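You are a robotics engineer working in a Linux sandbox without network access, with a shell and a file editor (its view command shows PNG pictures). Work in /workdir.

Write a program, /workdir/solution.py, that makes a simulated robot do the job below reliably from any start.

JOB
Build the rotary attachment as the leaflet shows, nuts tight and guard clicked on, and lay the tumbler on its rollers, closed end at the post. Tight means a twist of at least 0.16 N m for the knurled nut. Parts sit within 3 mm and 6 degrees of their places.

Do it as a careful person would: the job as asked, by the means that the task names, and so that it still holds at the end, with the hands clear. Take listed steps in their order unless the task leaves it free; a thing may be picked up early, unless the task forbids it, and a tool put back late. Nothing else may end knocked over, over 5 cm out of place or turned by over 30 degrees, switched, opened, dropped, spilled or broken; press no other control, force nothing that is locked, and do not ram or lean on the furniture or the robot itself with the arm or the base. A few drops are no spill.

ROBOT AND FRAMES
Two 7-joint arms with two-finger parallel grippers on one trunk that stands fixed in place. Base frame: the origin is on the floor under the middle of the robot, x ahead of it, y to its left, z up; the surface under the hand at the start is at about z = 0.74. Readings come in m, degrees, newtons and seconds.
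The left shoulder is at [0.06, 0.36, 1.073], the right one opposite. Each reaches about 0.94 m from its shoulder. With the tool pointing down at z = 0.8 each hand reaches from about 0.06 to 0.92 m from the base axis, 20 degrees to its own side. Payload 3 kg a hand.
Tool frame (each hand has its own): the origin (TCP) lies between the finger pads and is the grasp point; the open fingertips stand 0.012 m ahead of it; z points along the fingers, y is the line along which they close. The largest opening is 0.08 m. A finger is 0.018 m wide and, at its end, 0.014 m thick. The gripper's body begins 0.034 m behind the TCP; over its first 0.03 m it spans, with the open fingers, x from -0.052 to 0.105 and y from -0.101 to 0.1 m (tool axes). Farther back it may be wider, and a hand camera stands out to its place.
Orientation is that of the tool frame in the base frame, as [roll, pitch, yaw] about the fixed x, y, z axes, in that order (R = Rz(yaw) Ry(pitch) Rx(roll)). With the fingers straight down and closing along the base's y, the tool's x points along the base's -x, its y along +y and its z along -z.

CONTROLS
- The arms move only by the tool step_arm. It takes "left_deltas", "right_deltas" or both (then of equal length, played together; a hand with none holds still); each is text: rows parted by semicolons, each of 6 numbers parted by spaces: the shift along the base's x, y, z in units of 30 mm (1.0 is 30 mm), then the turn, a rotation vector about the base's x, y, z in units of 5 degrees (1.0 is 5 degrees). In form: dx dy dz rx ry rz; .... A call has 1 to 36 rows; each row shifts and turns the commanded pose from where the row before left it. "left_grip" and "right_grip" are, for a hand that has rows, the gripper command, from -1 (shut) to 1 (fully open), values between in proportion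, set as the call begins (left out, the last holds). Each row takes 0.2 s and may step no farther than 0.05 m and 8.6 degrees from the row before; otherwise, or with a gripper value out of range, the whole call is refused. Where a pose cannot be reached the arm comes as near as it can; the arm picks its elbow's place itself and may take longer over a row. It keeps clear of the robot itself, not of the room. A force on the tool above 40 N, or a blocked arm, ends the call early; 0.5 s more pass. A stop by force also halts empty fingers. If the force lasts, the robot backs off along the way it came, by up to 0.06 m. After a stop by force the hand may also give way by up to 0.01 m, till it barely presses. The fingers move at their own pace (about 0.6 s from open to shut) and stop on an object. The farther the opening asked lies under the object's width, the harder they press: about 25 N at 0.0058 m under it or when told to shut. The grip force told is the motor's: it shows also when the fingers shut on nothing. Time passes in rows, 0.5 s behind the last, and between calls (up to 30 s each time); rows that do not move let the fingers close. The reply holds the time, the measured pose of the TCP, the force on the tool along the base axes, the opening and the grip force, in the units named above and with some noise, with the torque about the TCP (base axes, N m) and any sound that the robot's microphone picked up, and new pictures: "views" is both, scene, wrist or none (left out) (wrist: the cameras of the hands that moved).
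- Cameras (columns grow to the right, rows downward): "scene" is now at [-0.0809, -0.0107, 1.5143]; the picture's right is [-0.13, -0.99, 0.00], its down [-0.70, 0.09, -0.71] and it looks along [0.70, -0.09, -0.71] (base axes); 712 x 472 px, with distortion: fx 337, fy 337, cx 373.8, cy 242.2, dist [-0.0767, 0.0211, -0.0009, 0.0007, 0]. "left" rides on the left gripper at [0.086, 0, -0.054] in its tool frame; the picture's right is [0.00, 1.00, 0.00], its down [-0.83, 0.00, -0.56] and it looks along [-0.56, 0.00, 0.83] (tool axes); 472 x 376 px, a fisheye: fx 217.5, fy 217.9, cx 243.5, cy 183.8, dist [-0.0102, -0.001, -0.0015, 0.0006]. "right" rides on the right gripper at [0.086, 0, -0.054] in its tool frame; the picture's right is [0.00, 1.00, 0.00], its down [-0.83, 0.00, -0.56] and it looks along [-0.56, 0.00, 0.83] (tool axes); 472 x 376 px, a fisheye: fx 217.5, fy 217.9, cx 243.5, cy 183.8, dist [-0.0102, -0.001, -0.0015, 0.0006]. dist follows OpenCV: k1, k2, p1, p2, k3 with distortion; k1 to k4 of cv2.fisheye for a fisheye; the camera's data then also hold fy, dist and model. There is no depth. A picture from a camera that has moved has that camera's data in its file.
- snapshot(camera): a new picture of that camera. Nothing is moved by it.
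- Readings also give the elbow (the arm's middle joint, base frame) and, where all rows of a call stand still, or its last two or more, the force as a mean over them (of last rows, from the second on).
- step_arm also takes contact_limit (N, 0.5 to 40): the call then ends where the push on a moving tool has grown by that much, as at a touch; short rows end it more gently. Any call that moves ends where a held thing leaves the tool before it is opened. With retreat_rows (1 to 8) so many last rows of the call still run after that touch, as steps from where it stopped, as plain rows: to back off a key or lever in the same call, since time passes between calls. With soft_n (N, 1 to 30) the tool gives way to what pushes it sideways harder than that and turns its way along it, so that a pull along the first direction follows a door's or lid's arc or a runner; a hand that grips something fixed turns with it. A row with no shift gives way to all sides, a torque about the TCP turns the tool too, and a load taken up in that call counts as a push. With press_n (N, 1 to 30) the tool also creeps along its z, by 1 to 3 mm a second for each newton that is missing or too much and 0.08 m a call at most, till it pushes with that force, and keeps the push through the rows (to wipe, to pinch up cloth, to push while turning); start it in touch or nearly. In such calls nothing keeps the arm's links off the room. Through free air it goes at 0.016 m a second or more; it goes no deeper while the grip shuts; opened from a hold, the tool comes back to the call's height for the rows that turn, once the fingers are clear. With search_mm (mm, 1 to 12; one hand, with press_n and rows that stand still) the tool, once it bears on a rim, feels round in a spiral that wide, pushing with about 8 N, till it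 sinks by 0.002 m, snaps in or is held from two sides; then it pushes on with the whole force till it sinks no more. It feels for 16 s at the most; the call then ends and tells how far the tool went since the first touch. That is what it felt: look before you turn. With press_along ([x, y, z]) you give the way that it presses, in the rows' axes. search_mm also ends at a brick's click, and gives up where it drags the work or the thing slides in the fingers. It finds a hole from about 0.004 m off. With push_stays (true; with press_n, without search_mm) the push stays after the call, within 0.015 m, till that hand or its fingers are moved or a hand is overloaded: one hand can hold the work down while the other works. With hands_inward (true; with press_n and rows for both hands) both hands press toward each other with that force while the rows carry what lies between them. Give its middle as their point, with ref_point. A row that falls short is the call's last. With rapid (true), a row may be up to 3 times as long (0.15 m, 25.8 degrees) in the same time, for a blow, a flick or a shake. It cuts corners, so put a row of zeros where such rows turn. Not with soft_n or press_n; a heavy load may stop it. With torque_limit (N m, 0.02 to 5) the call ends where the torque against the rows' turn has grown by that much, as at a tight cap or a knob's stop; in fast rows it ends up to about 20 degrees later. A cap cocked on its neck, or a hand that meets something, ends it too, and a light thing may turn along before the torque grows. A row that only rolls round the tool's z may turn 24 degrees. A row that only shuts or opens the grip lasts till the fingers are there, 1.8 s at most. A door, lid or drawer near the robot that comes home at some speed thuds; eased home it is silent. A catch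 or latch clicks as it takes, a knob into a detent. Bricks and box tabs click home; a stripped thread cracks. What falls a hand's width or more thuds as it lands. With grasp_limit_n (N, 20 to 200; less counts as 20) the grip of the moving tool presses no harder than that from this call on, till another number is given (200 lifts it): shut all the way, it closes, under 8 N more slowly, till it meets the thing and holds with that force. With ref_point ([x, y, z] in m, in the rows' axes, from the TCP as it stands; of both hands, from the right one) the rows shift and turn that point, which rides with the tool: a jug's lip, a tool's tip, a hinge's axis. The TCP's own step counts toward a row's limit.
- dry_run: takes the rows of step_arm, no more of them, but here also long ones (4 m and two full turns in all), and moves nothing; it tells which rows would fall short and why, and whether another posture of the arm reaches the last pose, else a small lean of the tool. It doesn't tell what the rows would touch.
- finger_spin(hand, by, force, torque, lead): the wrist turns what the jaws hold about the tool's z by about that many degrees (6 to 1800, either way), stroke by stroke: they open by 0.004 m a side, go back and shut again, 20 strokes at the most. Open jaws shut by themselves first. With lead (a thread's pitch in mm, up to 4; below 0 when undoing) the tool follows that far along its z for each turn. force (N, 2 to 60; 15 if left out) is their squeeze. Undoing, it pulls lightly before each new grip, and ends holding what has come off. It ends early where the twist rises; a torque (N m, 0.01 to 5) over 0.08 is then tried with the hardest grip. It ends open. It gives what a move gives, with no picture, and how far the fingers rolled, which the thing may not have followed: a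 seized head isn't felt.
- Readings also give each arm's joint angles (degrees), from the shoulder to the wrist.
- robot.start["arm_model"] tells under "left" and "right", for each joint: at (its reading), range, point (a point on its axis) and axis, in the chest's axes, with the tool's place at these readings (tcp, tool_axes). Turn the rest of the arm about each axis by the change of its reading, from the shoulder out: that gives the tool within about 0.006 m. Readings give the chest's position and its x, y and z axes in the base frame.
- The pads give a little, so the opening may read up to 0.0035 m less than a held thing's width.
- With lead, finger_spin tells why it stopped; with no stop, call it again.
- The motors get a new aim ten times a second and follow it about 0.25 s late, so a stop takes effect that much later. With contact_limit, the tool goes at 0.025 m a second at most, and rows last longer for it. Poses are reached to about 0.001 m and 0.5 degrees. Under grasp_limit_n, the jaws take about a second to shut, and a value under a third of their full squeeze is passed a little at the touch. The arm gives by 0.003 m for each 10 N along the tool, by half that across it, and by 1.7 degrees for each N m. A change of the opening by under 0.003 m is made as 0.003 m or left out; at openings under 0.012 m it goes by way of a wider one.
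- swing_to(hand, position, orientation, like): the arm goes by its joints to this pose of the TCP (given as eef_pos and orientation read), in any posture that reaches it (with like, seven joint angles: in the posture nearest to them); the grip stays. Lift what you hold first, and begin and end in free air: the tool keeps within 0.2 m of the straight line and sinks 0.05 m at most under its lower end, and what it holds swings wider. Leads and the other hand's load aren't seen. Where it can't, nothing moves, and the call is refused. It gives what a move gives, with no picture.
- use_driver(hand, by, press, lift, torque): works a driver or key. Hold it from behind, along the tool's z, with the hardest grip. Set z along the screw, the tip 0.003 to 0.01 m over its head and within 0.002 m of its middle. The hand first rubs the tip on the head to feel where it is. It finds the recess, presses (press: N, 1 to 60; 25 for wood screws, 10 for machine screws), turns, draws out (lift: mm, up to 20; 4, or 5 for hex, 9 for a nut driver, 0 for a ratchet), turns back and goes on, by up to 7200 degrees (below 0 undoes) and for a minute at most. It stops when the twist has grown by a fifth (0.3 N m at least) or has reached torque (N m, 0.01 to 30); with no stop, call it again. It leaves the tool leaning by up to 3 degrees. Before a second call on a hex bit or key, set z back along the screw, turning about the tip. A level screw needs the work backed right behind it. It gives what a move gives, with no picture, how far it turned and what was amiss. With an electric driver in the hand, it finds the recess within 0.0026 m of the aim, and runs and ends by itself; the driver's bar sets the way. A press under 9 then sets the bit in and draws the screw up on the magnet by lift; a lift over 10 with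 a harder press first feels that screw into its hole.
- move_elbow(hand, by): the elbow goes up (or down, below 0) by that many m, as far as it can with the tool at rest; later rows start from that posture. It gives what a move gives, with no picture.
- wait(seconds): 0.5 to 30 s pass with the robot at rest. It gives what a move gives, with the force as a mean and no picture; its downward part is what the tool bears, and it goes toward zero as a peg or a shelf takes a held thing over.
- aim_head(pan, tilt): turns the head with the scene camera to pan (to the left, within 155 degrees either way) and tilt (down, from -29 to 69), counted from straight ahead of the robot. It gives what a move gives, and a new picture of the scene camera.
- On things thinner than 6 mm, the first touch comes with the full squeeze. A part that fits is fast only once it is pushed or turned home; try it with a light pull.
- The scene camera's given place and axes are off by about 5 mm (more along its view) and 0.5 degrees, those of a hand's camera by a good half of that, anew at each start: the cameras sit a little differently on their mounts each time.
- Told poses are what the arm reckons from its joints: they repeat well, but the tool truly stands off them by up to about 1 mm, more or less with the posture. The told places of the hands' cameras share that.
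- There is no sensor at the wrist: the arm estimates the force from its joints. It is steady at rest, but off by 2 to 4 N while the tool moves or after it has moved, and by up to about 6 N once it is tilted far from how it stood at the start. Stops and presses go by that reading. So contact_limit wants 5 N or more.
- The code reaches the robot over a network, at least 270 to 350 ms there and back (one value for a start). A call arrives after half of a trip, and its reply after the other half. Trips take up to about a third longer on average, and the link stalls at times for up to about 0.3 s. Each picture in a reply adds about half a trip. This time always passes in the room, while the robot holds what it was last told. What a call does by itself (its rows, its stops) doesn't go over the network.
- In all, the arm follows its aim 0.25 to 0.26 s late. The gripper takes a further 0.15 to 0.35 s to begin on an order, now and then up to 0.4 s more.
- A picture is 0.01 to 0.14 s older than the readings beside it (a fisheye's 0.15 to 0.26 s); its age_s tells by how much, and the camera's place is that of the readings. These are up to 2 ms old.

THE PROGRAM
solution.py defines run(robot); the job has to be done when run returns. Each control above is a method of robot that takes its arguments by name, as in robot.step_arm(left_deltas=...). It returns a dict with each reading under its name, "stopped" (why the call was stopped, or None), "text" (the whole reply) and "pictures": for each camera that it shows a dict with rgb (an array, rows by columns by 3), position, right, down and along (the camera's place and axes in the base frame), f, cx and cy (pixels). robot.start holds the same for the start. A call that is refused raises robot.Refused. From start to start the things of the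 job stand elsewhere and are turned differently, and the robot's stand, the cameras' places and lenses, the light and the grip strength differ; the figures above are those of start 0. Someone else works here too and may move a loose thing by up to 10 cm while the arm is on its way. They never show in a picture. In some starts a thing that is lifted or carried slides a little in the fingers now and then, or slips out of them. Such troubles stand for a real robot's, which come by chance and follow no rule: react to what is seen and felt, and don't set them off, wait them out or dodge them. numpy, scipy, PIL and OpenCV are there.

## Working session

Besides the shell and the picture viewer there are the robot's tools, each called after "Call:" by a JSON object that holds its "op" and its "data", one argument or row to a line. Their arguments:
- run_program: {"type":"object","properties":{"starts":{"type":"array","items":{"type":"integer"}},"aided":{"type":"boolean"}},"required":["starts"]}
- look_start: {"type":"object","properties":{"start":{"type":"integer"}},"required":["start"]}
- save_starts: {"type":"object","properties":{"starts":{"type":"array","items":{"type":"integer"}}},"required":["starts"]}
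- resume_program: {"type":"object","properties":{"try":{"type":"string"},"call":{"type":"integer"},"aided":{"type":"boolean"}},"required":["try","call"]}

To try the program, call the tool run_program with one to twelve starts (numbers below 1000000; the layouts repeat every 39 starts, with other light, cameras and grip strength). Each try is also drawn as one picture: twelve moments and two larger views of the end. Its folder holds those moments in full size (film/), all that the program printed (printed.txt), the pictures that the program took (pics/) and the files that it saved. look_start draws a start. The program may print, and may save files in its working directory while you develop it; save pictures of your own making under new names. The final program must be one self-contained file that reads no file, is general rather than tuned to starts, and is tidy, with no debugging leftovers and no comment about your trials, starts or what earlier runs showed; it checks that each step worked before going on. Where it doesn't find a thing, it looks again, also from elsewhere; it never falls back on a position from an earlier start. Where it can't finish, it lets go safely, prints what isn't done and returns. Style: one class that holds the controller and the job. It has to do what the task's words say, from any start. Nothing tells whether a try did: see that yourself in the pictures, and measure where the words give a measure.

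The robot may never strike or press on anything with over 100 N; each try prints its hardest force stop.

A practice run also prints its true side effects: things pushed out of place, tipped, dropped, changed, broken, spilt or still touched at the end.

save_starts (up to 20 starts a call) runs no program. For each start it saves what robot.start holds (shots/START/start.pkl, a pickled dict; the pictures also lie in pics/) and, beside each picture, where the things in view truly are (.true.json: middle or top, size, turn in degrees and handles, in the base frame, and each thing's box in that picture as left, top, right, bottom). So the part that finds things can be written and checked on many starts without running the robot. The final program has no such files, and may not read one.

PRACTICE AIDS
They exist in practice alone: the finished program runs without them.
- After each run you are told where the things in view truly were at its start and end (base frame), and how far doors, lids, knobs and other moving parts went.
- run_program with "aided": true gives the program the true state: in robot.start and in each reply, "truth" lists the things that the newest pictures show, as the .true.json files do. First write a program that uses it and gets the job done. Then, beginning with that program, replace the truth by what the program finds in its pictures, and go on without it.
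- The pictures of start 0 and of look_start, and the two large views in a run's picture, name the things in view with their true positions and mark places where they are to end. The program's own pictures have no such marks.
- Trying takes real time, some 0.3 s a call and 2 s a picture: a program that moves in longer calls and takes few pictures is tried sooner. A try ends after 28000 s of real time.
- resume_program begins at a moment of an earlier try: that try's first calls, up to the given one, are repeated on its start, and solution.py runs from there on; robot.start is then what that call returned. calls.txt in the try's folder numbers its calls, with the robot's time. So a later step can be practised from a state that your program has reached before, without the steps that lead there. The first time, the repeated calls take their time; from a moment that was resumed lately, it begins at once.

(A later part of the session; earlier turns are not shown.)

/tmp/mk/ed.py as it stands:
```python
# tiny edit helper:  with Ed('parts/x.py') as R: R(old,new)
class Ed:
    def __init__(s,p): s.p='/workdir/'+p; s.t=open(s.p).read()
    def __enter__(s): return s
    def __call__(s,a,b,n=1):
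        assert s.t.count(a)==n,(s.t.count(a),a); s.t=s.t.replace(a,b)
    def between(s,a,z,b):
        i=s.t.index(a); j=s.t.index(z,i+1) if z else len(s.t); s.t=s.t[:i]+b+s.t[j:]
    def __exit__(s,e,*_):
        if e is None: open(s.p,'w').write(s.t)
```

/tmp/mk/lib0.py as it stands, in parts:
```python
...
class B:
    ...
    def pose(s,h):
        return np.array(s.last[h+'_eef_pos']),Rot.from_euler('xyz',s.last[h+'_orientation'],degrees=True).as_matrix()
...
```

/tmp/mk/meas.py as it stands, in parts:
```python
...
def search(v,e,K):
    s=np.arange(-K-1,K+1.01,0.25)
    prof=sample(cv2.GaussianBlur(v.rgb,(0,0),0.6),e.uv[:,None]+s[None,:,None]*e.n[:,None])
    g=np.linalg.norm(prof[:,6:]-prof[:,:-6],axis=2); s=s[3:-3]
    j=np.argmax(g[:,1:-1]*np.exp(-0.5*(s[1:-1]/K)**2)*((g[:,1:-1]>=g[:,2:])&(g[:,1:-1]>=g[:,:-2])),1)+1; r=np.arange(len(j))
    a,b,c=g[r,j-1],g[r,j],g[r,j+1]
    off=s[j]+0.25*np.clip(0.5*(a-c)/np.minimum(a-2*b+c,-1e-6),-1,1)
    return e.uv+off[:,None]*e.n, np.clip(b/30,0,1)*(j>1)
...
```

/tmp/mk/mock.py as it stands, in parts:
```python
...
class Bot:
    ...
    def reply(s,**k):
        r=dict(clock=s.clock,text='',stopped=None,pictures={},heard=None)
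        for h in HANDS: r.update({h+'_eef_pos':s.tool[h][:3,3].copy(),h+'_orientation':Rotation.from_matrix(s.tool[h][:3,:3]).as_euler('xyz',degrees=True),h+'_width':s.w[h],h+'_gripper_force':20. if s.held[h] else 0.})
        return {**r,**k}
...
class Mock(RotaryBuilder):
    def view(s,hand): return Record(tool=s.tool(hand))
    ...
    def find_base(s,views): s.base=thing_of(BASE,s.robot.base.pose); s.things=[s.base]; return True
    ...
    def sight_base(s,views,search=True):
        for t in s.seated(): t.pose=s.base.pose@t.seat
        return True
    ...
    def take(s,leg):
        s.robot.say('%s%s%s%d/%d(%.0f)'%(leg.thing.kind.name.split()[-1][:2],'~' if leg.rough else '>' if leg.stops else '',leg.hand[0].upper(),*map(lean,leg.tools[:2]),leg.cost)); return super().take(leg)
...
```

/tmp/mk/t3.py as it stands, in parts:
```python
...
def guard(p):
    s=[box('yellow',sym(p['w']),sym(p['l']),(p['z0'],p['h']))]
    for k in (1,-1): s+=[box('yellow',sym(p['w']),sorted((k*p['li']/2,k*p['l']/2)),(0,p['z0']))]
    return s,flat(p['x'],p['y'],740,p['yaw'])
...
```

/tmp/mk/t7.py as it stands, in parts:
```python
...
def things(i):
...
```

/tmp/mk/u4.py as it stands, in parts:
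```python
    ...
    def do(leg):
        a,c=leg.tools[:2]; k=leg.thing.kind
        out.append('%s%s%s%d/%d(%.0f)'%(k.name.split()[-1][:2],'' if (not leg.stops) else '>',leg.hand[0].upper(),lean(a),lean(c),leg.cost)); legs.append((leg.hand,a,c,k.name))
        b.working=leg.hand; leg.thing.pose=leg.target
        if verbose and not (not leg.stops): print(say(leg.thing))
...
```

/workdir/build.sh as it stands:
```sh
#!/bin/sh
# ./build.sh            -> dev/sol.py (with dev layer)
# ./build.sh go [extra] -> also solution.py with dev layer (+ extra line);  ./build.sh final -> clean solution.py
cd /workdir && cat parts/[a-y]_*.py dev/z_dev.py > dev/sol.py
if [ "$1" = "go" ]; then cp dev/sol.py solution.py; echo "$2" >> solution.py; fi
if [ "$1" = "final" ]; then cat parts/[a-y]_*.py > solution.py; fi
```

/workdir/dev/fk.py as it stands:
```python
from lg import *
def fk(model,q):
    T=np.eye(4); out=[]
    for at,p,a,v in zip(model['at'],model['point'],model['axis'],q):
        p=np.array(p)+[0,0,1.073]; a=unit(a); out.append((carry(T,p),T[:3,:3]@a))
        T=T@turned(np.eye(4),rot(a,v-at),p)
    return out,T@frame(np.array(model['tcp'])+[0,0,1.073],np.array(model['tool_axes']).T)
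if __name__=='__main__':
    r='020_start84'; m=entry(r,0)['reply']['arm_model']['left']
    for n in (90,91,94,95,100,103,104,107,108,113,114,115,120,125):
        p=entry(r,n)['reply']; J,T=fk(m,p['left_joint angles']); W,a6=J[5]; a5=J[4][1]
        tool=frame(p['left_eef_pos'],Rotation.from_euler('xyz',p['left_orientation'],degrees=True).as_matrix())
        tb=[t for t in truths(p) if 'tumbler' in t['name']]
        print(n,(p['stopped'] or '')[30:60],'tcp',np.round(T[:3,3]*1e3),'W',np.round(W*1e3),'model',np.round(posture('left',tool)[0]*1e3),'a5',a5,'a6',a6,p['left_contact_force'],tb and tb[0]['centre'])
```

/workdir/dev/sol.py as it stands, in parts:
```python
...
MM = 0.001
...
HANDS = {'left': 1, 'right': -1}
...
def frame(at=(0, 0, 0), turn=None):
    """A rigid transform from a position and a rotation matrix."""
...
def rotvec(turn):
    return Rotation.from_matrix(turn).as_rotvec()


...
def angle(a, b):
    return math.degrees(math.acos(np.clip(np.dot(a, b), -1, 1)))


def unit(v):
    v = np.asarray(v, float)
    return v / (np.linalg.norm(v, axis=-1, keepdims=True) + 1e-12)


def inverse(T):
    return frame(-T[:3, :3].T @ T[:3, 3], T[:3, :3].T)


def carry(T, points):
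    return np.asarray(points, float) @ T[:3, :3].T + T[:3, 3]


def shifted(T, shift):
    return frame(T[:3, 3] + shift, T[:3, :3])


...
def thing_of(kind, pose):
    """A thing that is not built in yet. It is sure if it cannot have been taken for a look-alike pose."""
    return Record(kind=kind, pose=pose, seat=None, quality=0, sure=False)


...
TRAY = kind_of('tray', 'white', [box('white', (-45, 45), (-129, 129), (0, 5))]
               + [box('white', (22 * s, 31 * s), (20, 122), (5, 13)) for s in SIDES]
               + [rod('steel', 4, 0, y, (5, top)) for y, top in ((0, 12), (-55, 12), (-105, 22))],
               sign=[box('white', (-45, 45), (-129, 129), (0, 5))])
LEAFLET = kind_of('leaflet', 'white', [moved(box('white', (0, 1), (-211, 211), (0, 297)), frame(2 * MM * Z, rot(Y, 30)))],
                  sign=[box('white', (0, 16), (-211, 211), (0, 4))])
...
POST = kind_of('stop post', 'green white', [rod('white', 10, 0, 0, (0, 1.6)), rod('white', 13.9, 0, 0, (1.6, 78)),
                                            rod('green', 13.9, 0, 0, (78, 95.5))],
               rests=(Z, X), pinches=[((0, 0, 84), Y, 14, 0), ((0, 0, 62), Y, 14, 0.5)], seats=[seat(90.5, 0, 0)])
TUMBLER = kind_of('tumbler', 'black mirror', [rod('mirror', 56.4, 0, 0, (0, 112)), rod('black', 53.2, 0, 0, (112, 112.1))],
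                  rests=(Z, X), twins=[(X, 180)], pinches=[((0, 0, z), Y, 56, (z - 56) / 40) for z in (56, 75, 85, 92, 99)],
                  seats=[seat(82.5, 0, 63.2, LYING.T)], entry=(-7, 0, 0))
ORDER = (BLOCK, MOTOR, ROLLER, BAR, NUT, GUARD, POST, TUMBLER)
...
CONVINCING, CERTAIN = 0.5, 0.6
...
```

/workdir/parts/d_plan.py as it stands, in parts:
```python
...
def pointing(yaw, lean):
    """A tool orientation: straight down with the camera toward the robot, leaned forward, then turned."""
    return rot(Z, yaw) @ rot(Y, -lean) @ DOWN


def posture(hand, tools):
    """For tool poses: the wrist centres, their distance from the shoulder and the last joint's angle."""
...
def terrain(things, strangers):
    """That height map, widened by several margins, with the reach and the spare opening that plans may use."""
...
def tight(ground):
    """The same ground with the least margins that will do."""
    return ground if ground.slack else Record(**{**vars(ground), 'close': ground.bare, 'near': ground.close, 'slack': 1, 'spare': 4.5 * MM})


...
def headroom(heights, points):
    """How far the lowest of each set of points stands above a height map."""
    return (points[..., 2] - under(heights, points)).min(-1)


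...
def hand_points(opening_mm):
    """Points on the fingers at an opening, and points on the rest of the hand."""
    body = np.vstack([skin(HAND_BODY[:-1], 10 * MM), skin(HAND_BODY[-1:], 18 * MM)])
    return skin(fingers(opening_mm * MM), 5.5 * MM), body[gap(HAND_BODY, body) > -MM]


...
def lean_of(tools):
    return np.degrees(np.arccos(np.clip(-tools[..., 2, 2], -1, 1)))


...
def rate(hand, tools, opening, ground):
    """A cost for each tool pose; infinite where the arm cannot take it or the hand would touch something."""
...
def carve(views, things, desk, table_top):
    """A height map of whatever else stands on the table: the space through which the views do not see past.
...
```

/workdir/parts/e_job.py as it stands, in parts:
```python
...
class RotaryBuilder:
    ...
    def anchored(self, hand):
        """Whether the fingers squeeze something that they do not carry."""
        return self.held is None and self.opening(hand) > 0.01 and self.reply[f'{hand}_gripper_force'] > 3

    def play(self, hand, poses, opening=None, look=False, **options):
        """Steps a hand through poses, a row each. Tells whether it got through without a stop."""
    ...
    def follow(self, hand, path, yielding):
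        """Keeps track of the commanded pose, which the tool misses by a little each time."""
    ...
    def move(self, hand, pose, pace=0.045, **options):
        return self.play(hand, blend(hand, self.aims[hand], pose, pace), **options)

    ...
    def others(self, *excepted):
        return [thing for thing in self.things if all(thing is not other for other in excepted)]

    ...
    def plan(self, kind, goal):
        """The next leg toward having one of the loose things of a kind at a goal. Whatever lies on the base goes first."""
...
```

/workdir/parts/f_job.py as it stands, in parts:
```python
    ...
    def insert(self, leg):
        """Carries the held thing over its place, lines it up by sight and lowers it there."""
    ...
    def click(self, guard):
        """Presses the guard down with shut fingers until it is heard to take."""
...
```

```bash
cd /workdir; cat dev/mock.py
```

```text
# kinematic mock with vision stubs:  mock.py DROPS layout...   (DROPS = number of drops injected per run)
from u4 import *
import sol,traceback
sol.carve=lambda *a: np.full(MAP_SIZE,TABLE,np.float32)
class Refused(Exception): pass
class Bot:
    Refused=Refused
    def __init__(s,i,drops,seed):
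        b=scene(i); s.T=b.things; s.base=b.base; s.desk=b.desk; s.rng=np.random.default_rng(seed); s.n=0; s.clock=0; s.out=[]
        s.tool={'left':frame((.6,.2556,1.0),DOWN),'right':frame((.58,-.25,1.04),DOWN)}; s.w={h:.08 for h in HANDS}; s.held={h:None for h in HANDS}; s.start=s.reply()
        s.drops=sorted(s.rng.choice(14,drops,replace=False)) if drops else []; s.grabs=0; s.when=None; s.hit=set()
    def reply(s,**k):
        r=dict(clock=s.clock,text='',stopped=None,pictures={},heard=None)
        for h in HANDS: r.update({h+'_eef_pos':s.tool[h][:3,3].copy(),h+'_orientation':Rotation.from_matrix(s.tool[h][:3,:3]).as_euler('xyz',degrees=True),h+'_width':s.w[h],h+'_gripper_force':20. if s.held[h] else 0.})
        return {**r,**k}
    def say(s,t): s.out.append(t)
    def land(s,t,pose):
        O=[u for u in s.T if u is not t]; H=relief_of(O); P=carry(pose,t.kind.skin)
        t.pose=shifted(pose,(np.min([under(H,P+2*MM*d) for d in (X,-X,Y,-Y)],0)-P[:,2]).max()*Z)
    def drop(s,t,near):
        H=relief_of([u for u in s.T if u is not t])
        for k in range(500):
            up=t.kind.rests[s.rng.integers(len(t.kind.rests))]
            if t.kind is NUT and up is NUT.rests[1]: continue
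            p=resting(t.kind,up,s.rng.uniform(0,360),np.r_[near[:2]+s.rng.normal(0,.02+k*.0003,2),0]); P=carry(p,t.kind.skin); h=under(H,P)
            low=P[:,2]<.001
            if under(s.desk,P).all() and (h-P[:,2]).max()<h[low].min()+.001 and h.max()<TABLE+.06: t.pose=shifted(p,h[low].max()*Z); break
        s.say('DROP(%s up%s %s)'%(t.kind.name.split()[-1],np.round(up,1).tolist(),np.round(middle(t)*1000).astype(int).tolist()))
    def step_arm(s,**o):
        s.n+=1; h='left' if 'left_deltas' in o else 'right'; rows=np.array([[float(v) for v in r.split()] for r in o[h+'_deltas'].split(';')]); k=3 if o.get('rapid') else 1; extra={}
        assert set(o)<={h+'_deltas',h+'_grip','views','rapid','contact_limit','torque_limit'},o
        if len(rows)>36 or np.linalg.norm(rows[:,:3],axis=1).max()*.03>.05*k: raise Refused('shift')
        for r in rows:
            a=np.linalg.norm(r[3:])*5
            if a>8.6*k and not (a<24 and abs(unit(r[3:])@s.tool[h][:3,2])>.999): raise Refused('turn %.1f'%a)
        if h+'_grip' in o:
            w=(o[h+'_grip']+1)*.04; t=s.held[h]
            if t and w>s.w[h]+.001:
                s.held[h]=None
                if t.seat is None:
                    seat=[q for q in t.kind.seats if np.all(np.less(mismatch(t.kind,t.pose,s.base.pose@shifted(q,t.kind.entry*(t.kind is NUT))),(.003,5)))]
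                    if seat: t.seat=seat[0]; t.turned=0
                    else: s.land(t,levelled(t.kind,t.pose) if not(t.kind is MOTOR and abs(t.pose[2,1])>.8) else t.pose)
                s.w[h]=w
            elif t is None:
                for u in sorted(s.T,key=lambda u:np.linalg.norm(middle(u)-s.tool[h][:3,3])) if w<s.w[h] else ():
                    if u.kind.seats and np.linalg.norm(middle(u)-s.tool[h][:3,3])<.15:
                        P=carry(inverse(s.tool[h])@u.pose,skin(u.kind.shape,1.5*MM)); P=P[(abs(P[:,0])<.009)&(P[:,2]>-.006)&(P[:,2]<.012)&(abs(P[:,1])<s.w[h]/2)]
                        if len(P) and s.held[h] and abs(P[:,1]).max()>w/2+.001: s.say('PINCH(%s)'%u.kind.name)
                        elif len(P) and np.ptp(P[:,1])>w:
                            w=np.ptp(P[:,1]); s.held[h]=u; u.rel=shifted(inverse(s.tool[h])@u.pose,-(P[:,1].max()+P[:,1].min())/2*Y)
                            if u.seat is None:
                                s.grabs+=1
                                if s.grabs-1 in s.drops: s.when=s.n+1
                s.w[h]=w
        t=s.held[h]
        for r in rows:
            T=s.tool[h]; s.tool[h]=T=frame(T[:3,3]+r[:3]*.03,cv2.Rodrigues(np.radians(r[3:]*5))[0]@T[:3,:3]); s.clock+=.2
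            _,st,roll=posture(h,T)
            if (st>.716 or abs(roll+45)>162) and ('reach',s.n) not in s.hit: s.hit.add(('reach',s.n)); s.say('REACH(%d %s %.3f %.0f)'%(s.n,s.where(),st,roll))
            if t and t.seat is None: t.pose=T@t.rel
            elif t:
                t.turned-=r[5]*5; t.pose=shifted(s.base.pose@t.seat,max(0,.006-t.turned/360*MM)*Z)
                if t.turned>2180 and 'torque_limit' in o: extra['stopped']='torque'; break
            P=carry(T,np.vstack(hand_points(round(s.w[h]/MM)))); Q=carry(t.pose,t.kind.skin) if t and t.seat is None and not s.where().endswith(('lower','put_away','insert')) else np.zeros((0,3))
            if P[:,2].min()<TABLE-.002 and ('table',s.n) not in s.hit: s.hit.add(('table',s.n)); s.say('HIT(%d table %s)'%(s.n,s.where()))
            for u in s.T:
                if u is not t and (id(u),s.n) not in s.hit and not(u.kind is GUARD and 'click' in s.where()):
                    for tag,W in (('hand',P),('load',Q)):
                        W=W[np.linalg.norm(W-middle(u),axis=1)<u.kind.radius]
                        if len(W) and (g:=gap(u.kind.shape,carry(inverse(u.pose),W)).min())<-.001 and not(tag=='load' and u.kind in(BASE,TRAY,CRADLE) and g>-.004): s.hit.add((id(u),s.n)); s.say('HIT(%d %s %s %.0f %s)'%(s.n,tag,u.kind.name.split()[-1],g/MM,s.where()))
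            if 'click' in s.where() and o.get('contact_limit') and P[:,2].min()<TABLE+.068: extra.update(heard='snap',stopped='touch'); break
        if t and s.when and s.n>=s.when:
            s.when=None; s.held[h]=None; s.w[h]=0; s.drop(t,T[:3,3] if s.rng.random()<.5 else middle(t)*.5+.5*s.base.pose[:3,3])
        s.clock+=.9
        return s.reply(**extra)
    def where(s): return '>'.join([f.name for f in traceback.extract_stack() if f.name in vars(RotaryBuilder) and f.name not in('play','move','grip','home_in')][-2:])
def near(kind,pose,to): return min(pose@(kind.turns if not kind.round else np.array([frame(turn=rot(Z,a)) for a in range(360)])),key=lambda p:np.abs(p-to).sum())
class Mock(RotaryBuilder):
    def view(s,hand): return Record(tool=s.tool(hand))
    def note(s,t):
        if isinstance(t,Exception) or not str(t).endswith(': done'): s.robot.say('*%s*'%t)
        if isinstance(t,ValueError): traceback.print_exc()
    def true(s,thing,within=.015):
        C=[u for u in s.robot.T if u.kind is thing.kind and mismatch(u.kind,u.pose,thing.pose)[0]<within]
        return min(C,key=lambda u:mismatch(u.kind,u.pose,thing.pose)[0]) if C else None
    def find_base(s,views): s.base=thing_of(BASE,s.robot.base.pose); s.things=[s.base]; return True
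    def map_table(s,views): s.things+=[thing_of(u.kind,u.pose) for u in s.robot.T if u.kind is not BASE]; s.desk=s.table_top=s.robot.desk; s.fill_in(views)
    def recognise(s,thing,views):
        if u:=s.true(thing): thing.pose,thing.quality=near(u.kind,u.pose,thing.pose),.8
        return bool(u)
    def seek(s,kind,views,wanted,area=None,thorough=False): return [thing_of(kind,u.pose) for u in s.robot.T if u.kind is kind and not any(t.kind is kind and mismatch(kind,t.pose,u.pose)[0]<.008 for t in s.things)][:wanted]
    def sight_base(s,views,search=True):
        for t in s.seated(): t.pose=s.base.pose@t.seat
        return True
    def sight_held(s,view):
        t=s.held; u=s.robot.held[s.working]; t.pose=near(u.kind,u.pose,t.pose); t.in_hand=t.taken=inverse(view.tool)@t.pose
    def sits(s,thing,seat,views,within):
        thing.pose=s.base.pose@seat; return bool((u:=s.true(thing,within)) and u.seat is not None)
    def stroke(s,nut,g): s.last=super().stroke(nut,g); return s.last
    def twist(s,st,*a,**k):
        if st is not getattr(s,'told',None): s.told=st; s.robot.say('[%s%d %d z%.0f]'%(st.hand[0].upper(),lean(st.tools[0]),st.sweep,st.grip[2,3]*1000))
        return super().twist(st,*a,**k)
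    def take(s,leg):
        s.robot.say('%s%s%s%d/%d(%.0f)'%(leg.thing.kind.name.split()[-1][:2],'~' if leg.rough else '>' if leg.stops else '',leg.hand[0].upper(),*map(lean,leg.tools[:2]),leg.cost)); return super().take(leg)
def trial(i,drops,seed=0):
    t0=time.process_time(); r=Bot(i,drops,seed+1000*i); b=Mock(r)
    try: b.work()
    except Exception: r.say(traceback.format_exc())
    print('L%d d%d s%d cpu%.0f calls%d t%.0f'%(i,drops,seed,time.process_time()-t0,r.n,r.clock),' '.join(r.out).replace('*The attachment is built and the tumbler lies on its rollers.*','OK'),flush=True); return b
if __name__=='__main__':
    for a in sys.argv[2:]: trial(int(a)%39,int(sys.argv[1]),int(a)//39)
```

```bash
cd /workdir; cp -r parts dev/parts_020
python3 - <<'E'
import sys; sys.path.insert(0,'dev')
from ed import Ed
with Ed('parts/d_plan.py') as R:
    R('''"""For tool poses: the wrist centres, their distance from the shoulder and the last joint's angle."""''',
      '''"""For tool poses: the centres of the wrist and of the plate beside it, the wrist's distance from the shoulder and its roll."""''')
    R('''    return wrist, np.linalg.norm(wrist - shoulder, axis=-1), (roll * HANDS[hand] + 225) % 360 - 225''',
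      '''    bulges = np.stack([wrist, wrist + 0.08 * HANDS[hand] * np.cross(offset, along)], -2)
    return bulges, np.linalg.norm(wrist - shoulder, axis=-1), (roll * HANDS[hand] + 225) % 360 - 225''')
    R('headroom(ground.far, wrist[:, None]) > 0.06','headroom(ground.far, wrist) > WRIST_RADIUS')
    R('REACH = 0.709\n','REACH = 0.709\nWRIST_RADIUS = 0.06\n')
    R('(posture(plan.hand, tools)[0], 0.065, 80)','(posture(plan.hand, tools)[0].reshape(-1, 3), 0.065, 80)')
    R('''def tight(ground):
    """The same ground with the least margins that will do."""
    return ground if ground.slack else Record(**{**vars(ground), 'close': ground.bare, 'near': ground.close, 'slack': 1, 'spare': 4.5 * MM})
''','''def tight(ground, slack=1):
    """The same ground with the least margins that will do."""
    near = ground.near if ground.slack else ground.close
    return Record(**{**vars(ground), 'close': ground.bare, 'near': near, 'slack': slack, 'spare': 4.5 * MM})
''')
with Ed('parts/e_job.py') as R:
    R("self.follow(hand, path, 'press_n' in options or 'soft_n' in options)","self.follow(hand, path, 'contact_limit' in options)")
    R.between('    def follow(','    def move(','''    def follow(self, hand, path, touching):
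        """Keeps track of the commanded pose. The tool misses it by a little each time; a clear miss in free air means that it has drifted."""
        tool, aim = self.tool(hand), path[-1]
        miss = tool[:3, 3] - aim[:3, 3]
        if "row's line" in self.reply['text']:
            way = unit(aim[:3, 3] - path[0][:3, 3])
            self.aims[hand] = shifted(aim, way * (miss @ way))
        elif self.reply['stopped'] or 'measured one' in self.reply['text'] or np.linalg.norm(miss) > 0.012:
            self.aims[hand] = tool
        elif np.allclose(path[0], aim) or self.anchored(hand) or (touching and np.linalg.norm(miss) > 1.2 * MM):
            self.aims[hand] = aim
        else:
            turn = cv2.Rodrigues(0.25 * rotvec(tool[:3, :3] @ aim[:3, :3].T))[0]
            self.aims[hand] = frame(tool[:3, 3] - 0.75 * np.clip(miss, -0.9 * MM, 0.9 * MM), turn @ aim[:3, :3])

''')
    R("posture(hand, track)[0][:, None]) - 0.06)","posture(hand, track)[0]) - WRIST_RADIUS)")
    R('''            raise RuntimeError(f'the {hand} hand did not get to its place')
''','''            raise RuntimeError(f'the {hand} hand did not get to its place')
        if self.raise_elbow(hand):
            self.play(hand, [goal], look=look)

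    def raise_elbow(self, hand):
        """Brings the elbow back up if it has swung aside, as it does bit by bit when the wrist turns. Tells whether it had."""
        if abs(self.reply[f'{hand}_joint angles'][2]) < 24:
            return False
        try:
            self.reply = self.robot.move_elbow(hand=hand, by=0.3)
        except self.robot.Refused:
            return False
        return True
''')
    R("if whole.quality < (0.9 if search else 1.1) * CONVINCING:","if whole.quality < (0.9 if search else 0.65) * CONVINCING:")
with Ed('parts/f_job.py') as R:
    R("tight(terrain(self.others(thing), None)))[0]):","tight(terrain(self.others(thing), None), 1.4))[0]):")
    R('''            self.play(hand, [shifted(start, np.array([side.real, side.imag, -depth]) * MM) for side, depth in zip(swirl, depths)])
''','''            rub = [shifted(start, np.array([side.real, side.imag, -depth]) * MM) for side, depth in zip(swirl, depths)]
            self.play(hand, rub, contact_limit=30)
''')
    R('''        self.sight_base([self.view(hand)], search=False)
''','''        if not self.sight_base([self.view(hand)], search=False):
            raise RuntimeError('the base has moved under the hand')
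''')
    R.between('    def click(','        self.travel(hand, shifted(tool, 0.01 * Z), 0)','''    def click(self, guard):
        """Presses the guard down with shut fingers until it is heard to take."""
        ground, tips = self.ground(guard), hand_points(0)[0]
        tips = tips[tips[:, 2] > 0.011]
        tools, costs = [], []
        for yaw, lean, across in itertools.product(range(0, 360, 15), (0, 10, 20, 30), (0, 3, -3, 6, -6)):
            spots = tips @ pointing(yaw, lean).T
            contact = spots[spots[:, 2] < spots[:, 2].min() + 0.5 * MM].mean(0)
            tools.append(frame(carry(guard.pose, np.array([across, 0, 52]) * MM) - contact, pointing(yaw, lean)))
            costs.append(lean / 20 + abs(across) / 10 + self.unrest * self.chance.random())
        costs = {hand: rate(hand, np.array(tools), 0, ground) + costs + 0.3 * (hand != self.working) for hand in HANDS}
        hand = min(HANDS, key=lambda hand: costs[hand].min())
        if np.isinf(costs[hand].min()):
            raise RuntimeError('no hand can press the guard')
        tool = shifted(tools[costs[hand].argmin()], 6 * MM * Z)
''')
with Ed('dev/mock.py') as R:
    R("h+'_width':s.w[h],","h+'_width':s.w[h],h+'_joint angles':[0]*7,")
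E
./build.sh; cd dev; cat > c1.py <<'E'
from mock import *
for i in range(39):
    r=Bot(i,0,0); b=Mock(r); b.find_base([]); b.desk=b.table_top=r.desk; b.strangers=sol.carve()
    for k in ORDER[:6]:
        for s in k.seats: t=thing_of(k,b.base.pose@s); t.seat=s; b.things.append(t)
    g=b.things[-1]; b.things+=[thing_of(u.kind,u.pose) for u in r.T if u.kind in(LEAFLET,POST,TUMBLER,TRAY)]
    def travel(hand,goal,*a,**k):
        T=inverse(b.base.pose)@goal; print(i,hand,'lean %.0f'%lean_of(goal),np.round(T[:3,3]*1e3),T[:3,2],end=' | '); raise RuntimeError('')
    b.travel=travel
    try: b.click(g)
    except RuntimeError as e: print(e)
E
OMP_NUM_THREADS=1 python3 c1.py | awk '{print}' | cut -c1-80 | paste - - 
```

```text
0 left lean 0 [-80.   0.  94.] [ 0.  0. -1.] | 	1 left lean 0 [-80.  -0.  94.] [ 0.  0. -1.] | 
2 left lean 0 [-80.  -0.  94.] [ 0.  0. -1.] | 	3 left lean 0 [-80.   0.  94.] [ 0.  0. -1.] | 
4 left lean 0 [-80.   0.  94.] [ 0.  0. -1.] | 	5 left lean 0 [-80.   0.  94.] [ 0.  0. -1.] | 
6 left lean 0 [-80.   0.  94.] [ 0.  0. -1.] | 	7 left lean 0 [-80.   0.  94.] [ 0.  0. -1.] | 
8 left lean 0 [-80.   0.  94.] [ 0.  0. -1.] | 	9 left lean 0 [-80.   0.  94.] [ 0.  0. -1.] | 
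10 left lean 0 [-80.   0.  94.] [ 0.  0. -1.] | 	11 left lean 0 [-80.   0.  94.] [ 0.  0. -1.] | 
12 left lean 0 [-80.   0.  94.] [ 0.  0. -1.] | 	13 left lean 0 [-80.   0.  94.] [ 0.  0. -1.] | 
14 left lean 0 [-80.  -0.  94.] [ 0.  0. -1.] | 	15 left lean 0 [-80.   0.  94.] [ 0.  0. -1.] | 
16 left lean 0 [-80.   0.  94.] [ 0.  0. -1.] | 	17 left lean 0 [-80.   0.  94.] [ 0.  0. -1.] | 
18 left lean 0 [-80.   0.  94.] [ 0.  0. -1.] | 	19 left lean 0 [-80.   0.  94.] [ 0.  0. -1.] | 
20 left lean 0 [-80.   0.  94.] [ 0.  0. -1.] | 	21 left lean 0 [-80.  -0.  94.] [ 0.  0. -1.] | 
22 left lean 0 [-80.   0.  94.] [ 0.  0. -1.] | 	23 left lean 0 [-80.   0.  94.] [ 0.  0. -1.] | 
24 left lean 0 [-80.   0.  94.] [ 0.  0. -1.] | 	25 left lean 0 [-80.   0.  94.] [ 0.  0. -1.] | 
26 left lean 0 [-80.   0.  94.] [ 0.  0. -1.] | 	27 left lean 10 [-85.   7.  95.] [ 0.03  0.17 -0.98] | 
28 left lean 0 [-80.   0.  94.] [ 0.  0. -1.] | 	29 left lean 0 [-80.   0.  94.] [ 0.  0. -1.] | 
30 left lean 0 [-80.   0.  94.] [ 0.  0. -1.] | 	31 left lean 0 [-80.   0.  94.] [ 0.  0. -1.] | 
32 left lean 0 [-80.   0.  94.] [ 0.  0. -1.] | 	33 left lean 0 [-80.   0.  94.] [ 0.  0. -1.] | 
34 left lean 0 [-80.   0.  94.] [ 0.  0. -1.] | 	35 left lean 0 [-80.   0.  94.] [ 0.  0. -1.] | 
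36 left lean 0 [-80.   0.  94.] [ 0.  0. -1.] | 	37 left lean 20 [-85.   4.  96.] [ 0.07  0.34 -0.94] | 
38 left lean 0 [-80.   0.  94.] [ 0.  0. -1.] | 	
```

```bash
cd /workdir; for r in runs/01[6-9]_* runs/020_*; do [ -f $r/trace.txt ] && echo "$(basename $r) slips: $(grep 'slipped out' $r/trace.txt | awk '{printf "%s:%s ",$1,$(NF-5)}') | slid: $(grep 'held(slid' $r/trace.txt | python3 -c "
import sys,re,numpy as np
o=[]
for l in sys.stdin:
    m=re.search(r'slid \[(.*?)\] ([\d.]+)\) (.*?) q',l); v=np.array(m.group(1).split(),float)
    if np.linalg.norm(v)>3.5 or float(m.group(2))>5: o.append('%s %.0f/%.0f'%(m.group(3).split()[-1],np.linalg.norm(v),float(m.group(2))))
print(', '.join(o))") | $(tail -1 $r/trace.txt | cut -c1-60)"; done
```

```text
016_start0 slips:  | slid: post 6/2, post 6/7 | 
016_start2 slips:  | slid: nut 4/0, nut 6/2 |  378 1228.5 * tumbler: done
016_start4 slips: 71:motor  | slid:  | 
016_start5 slips:  | slid:  | 
017_start2 slips:  | slid:  |  274  692.9    YAW own0.25 [('base', 0.776, -97.0), (' nut',
018_start1 slips:  | slid: guard 4/2, tumbler 8/8 |  342 1055.0 * The attachment is built and the tumbler lies o
018_start15 slips:  | slid: block 1/5 |   79  233.6 * Not done: bearing block not in place, motor no
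018_start16 slips:  | slid: block 1/5, nut 1/6 |  397 1148.8 * The attachment is built and the tumbler lies o
018_start37 slips:  | slid:  |  137  435.0 * Not done: roller not in place, roller not in p
018_start7 slips: 322:guard  | slid:  |  339  928.0 * Not done: knurled nut not fast, gear guard not
018_start8 slips:  | slid:  |   63  181.7 * Not done: bearing block not in place, motor no
019_start42 slips: 112:roller  | slid:  | 
019_start45 slips:  | slid:  |  136  478.6 * Not done: motor not in place, roller not in pl
019_start46 slips:  | slid: roller 10/13 | 
019_start47 slips: 24:block  | slid:  |  182  529.8 * Not done: bearing block not in place, bearing 
019_start53 slips:  | slid:  | 
019_start54 slips: 127:bar 146:bar  | slid:  | 
019_start61 slips:  | slid:  | 
019_start66 slips:  | slid:  |  187  451.4 * Not done: bearing block not in place, motor no
019_start67 slips:  | slid:  | 
019_start73 slips:  | slid:  |  210  552.6 * Not done: bearing block not in place, motor no
019_start76 slips: 120:block  | slid: block 5/21 |  178  633.5 * Not done: bearing block not in place, bearing 
019_start77 slips:  | slid:  | 
020_start100 slips:  | slid:  |  275  805.2 * The attachment is built and the tumbler lies o
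020_start105 slips:  | slid:  |  380 1093.9 * The attachment is built and the tumbler lies o
020_start106 slips:  | slid:  |  330  944.3 * The attachment is built and the tumbler lies o
020_start112 slips:  | slid: roller 8/8 |  420 1188.6 * The attachment is built and the tumbler lies o
020_start115 slips:  | slid:  |  460 1335.7 * Not done: gear guard not fast
020_start116 slips: 14:block 51:block 111:block 130:block  | slid:  |  277 1033.3 * Not done: keeper bar not in place, knurled nut
020_start81 slips:  | slid:  |  340 1009.2 * The attachment is built and the tumbler lies o
020_start84 slips: 45:block  | slid:  |  128  466.3 * Not done: motor not in place, roller not in pl
020_start85 slips:  | slid:  |  358  990.9 * The attachment is built and the tumbler lies o
020_start86 slips:  | slid:  |  298  860.3 * The attachment is built and the tumbler lies o
020_start92 slips:  | slid:  |  351  976.2 * The attachment is built and the tumbler lies o
020_start93 slips:  | slid: bar 6/2 |  318 1034.5 * The attachment is built and the tumbler lies o
```

```bash
cd /workdir; ./build.sh go; cd dev; export OMP_NUM_THREADS=1; python3 mock.py 0 6 37 2>&1 | cut -c1-900; (nohup python3 mock.py 3 $(seq 0 38) > /tmp/mock_a.txt 2>&1 &)
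```

```text
L6 d0 s0 cpu30 calls327 t782 blL0/0(1) blL7/7(1) blL15/15(6) tu>L15/15(7) blL15/15(1) mo>L60/60(20) moL0/0(0) roL23/23(5) ro>R0/0(7) roL4/0(4) baL0/0(2) baL15/15(2) nuL15/15(1) [L0 270 z14] po>L0/0(15) nu>L3/26(11) nuL15/15(1) [L22 130 z17] guL0/0(2) poL7/7(1) tuL52/37(6) OK
L37 d0 s0 cpu66 calls423 t971 blL22/22(4) blL30/30(5) bl>L0/0(19) tu>R0/0(19) bl>L0/0(11) blR30/30(7) blR15/15(3) moL15/15(3) tu>L7/7(53) ro>R0/4(19) roL12/30(14) ro>R7/7(11) roL9/9(6) baL15/15(3) baR30/30(5) nuL15/15(2) [L22 110 z17] nuR22/22(3) [R22 90 z17] guL7/7(4) poR22/22(2) tuL60/31(9) OK
```

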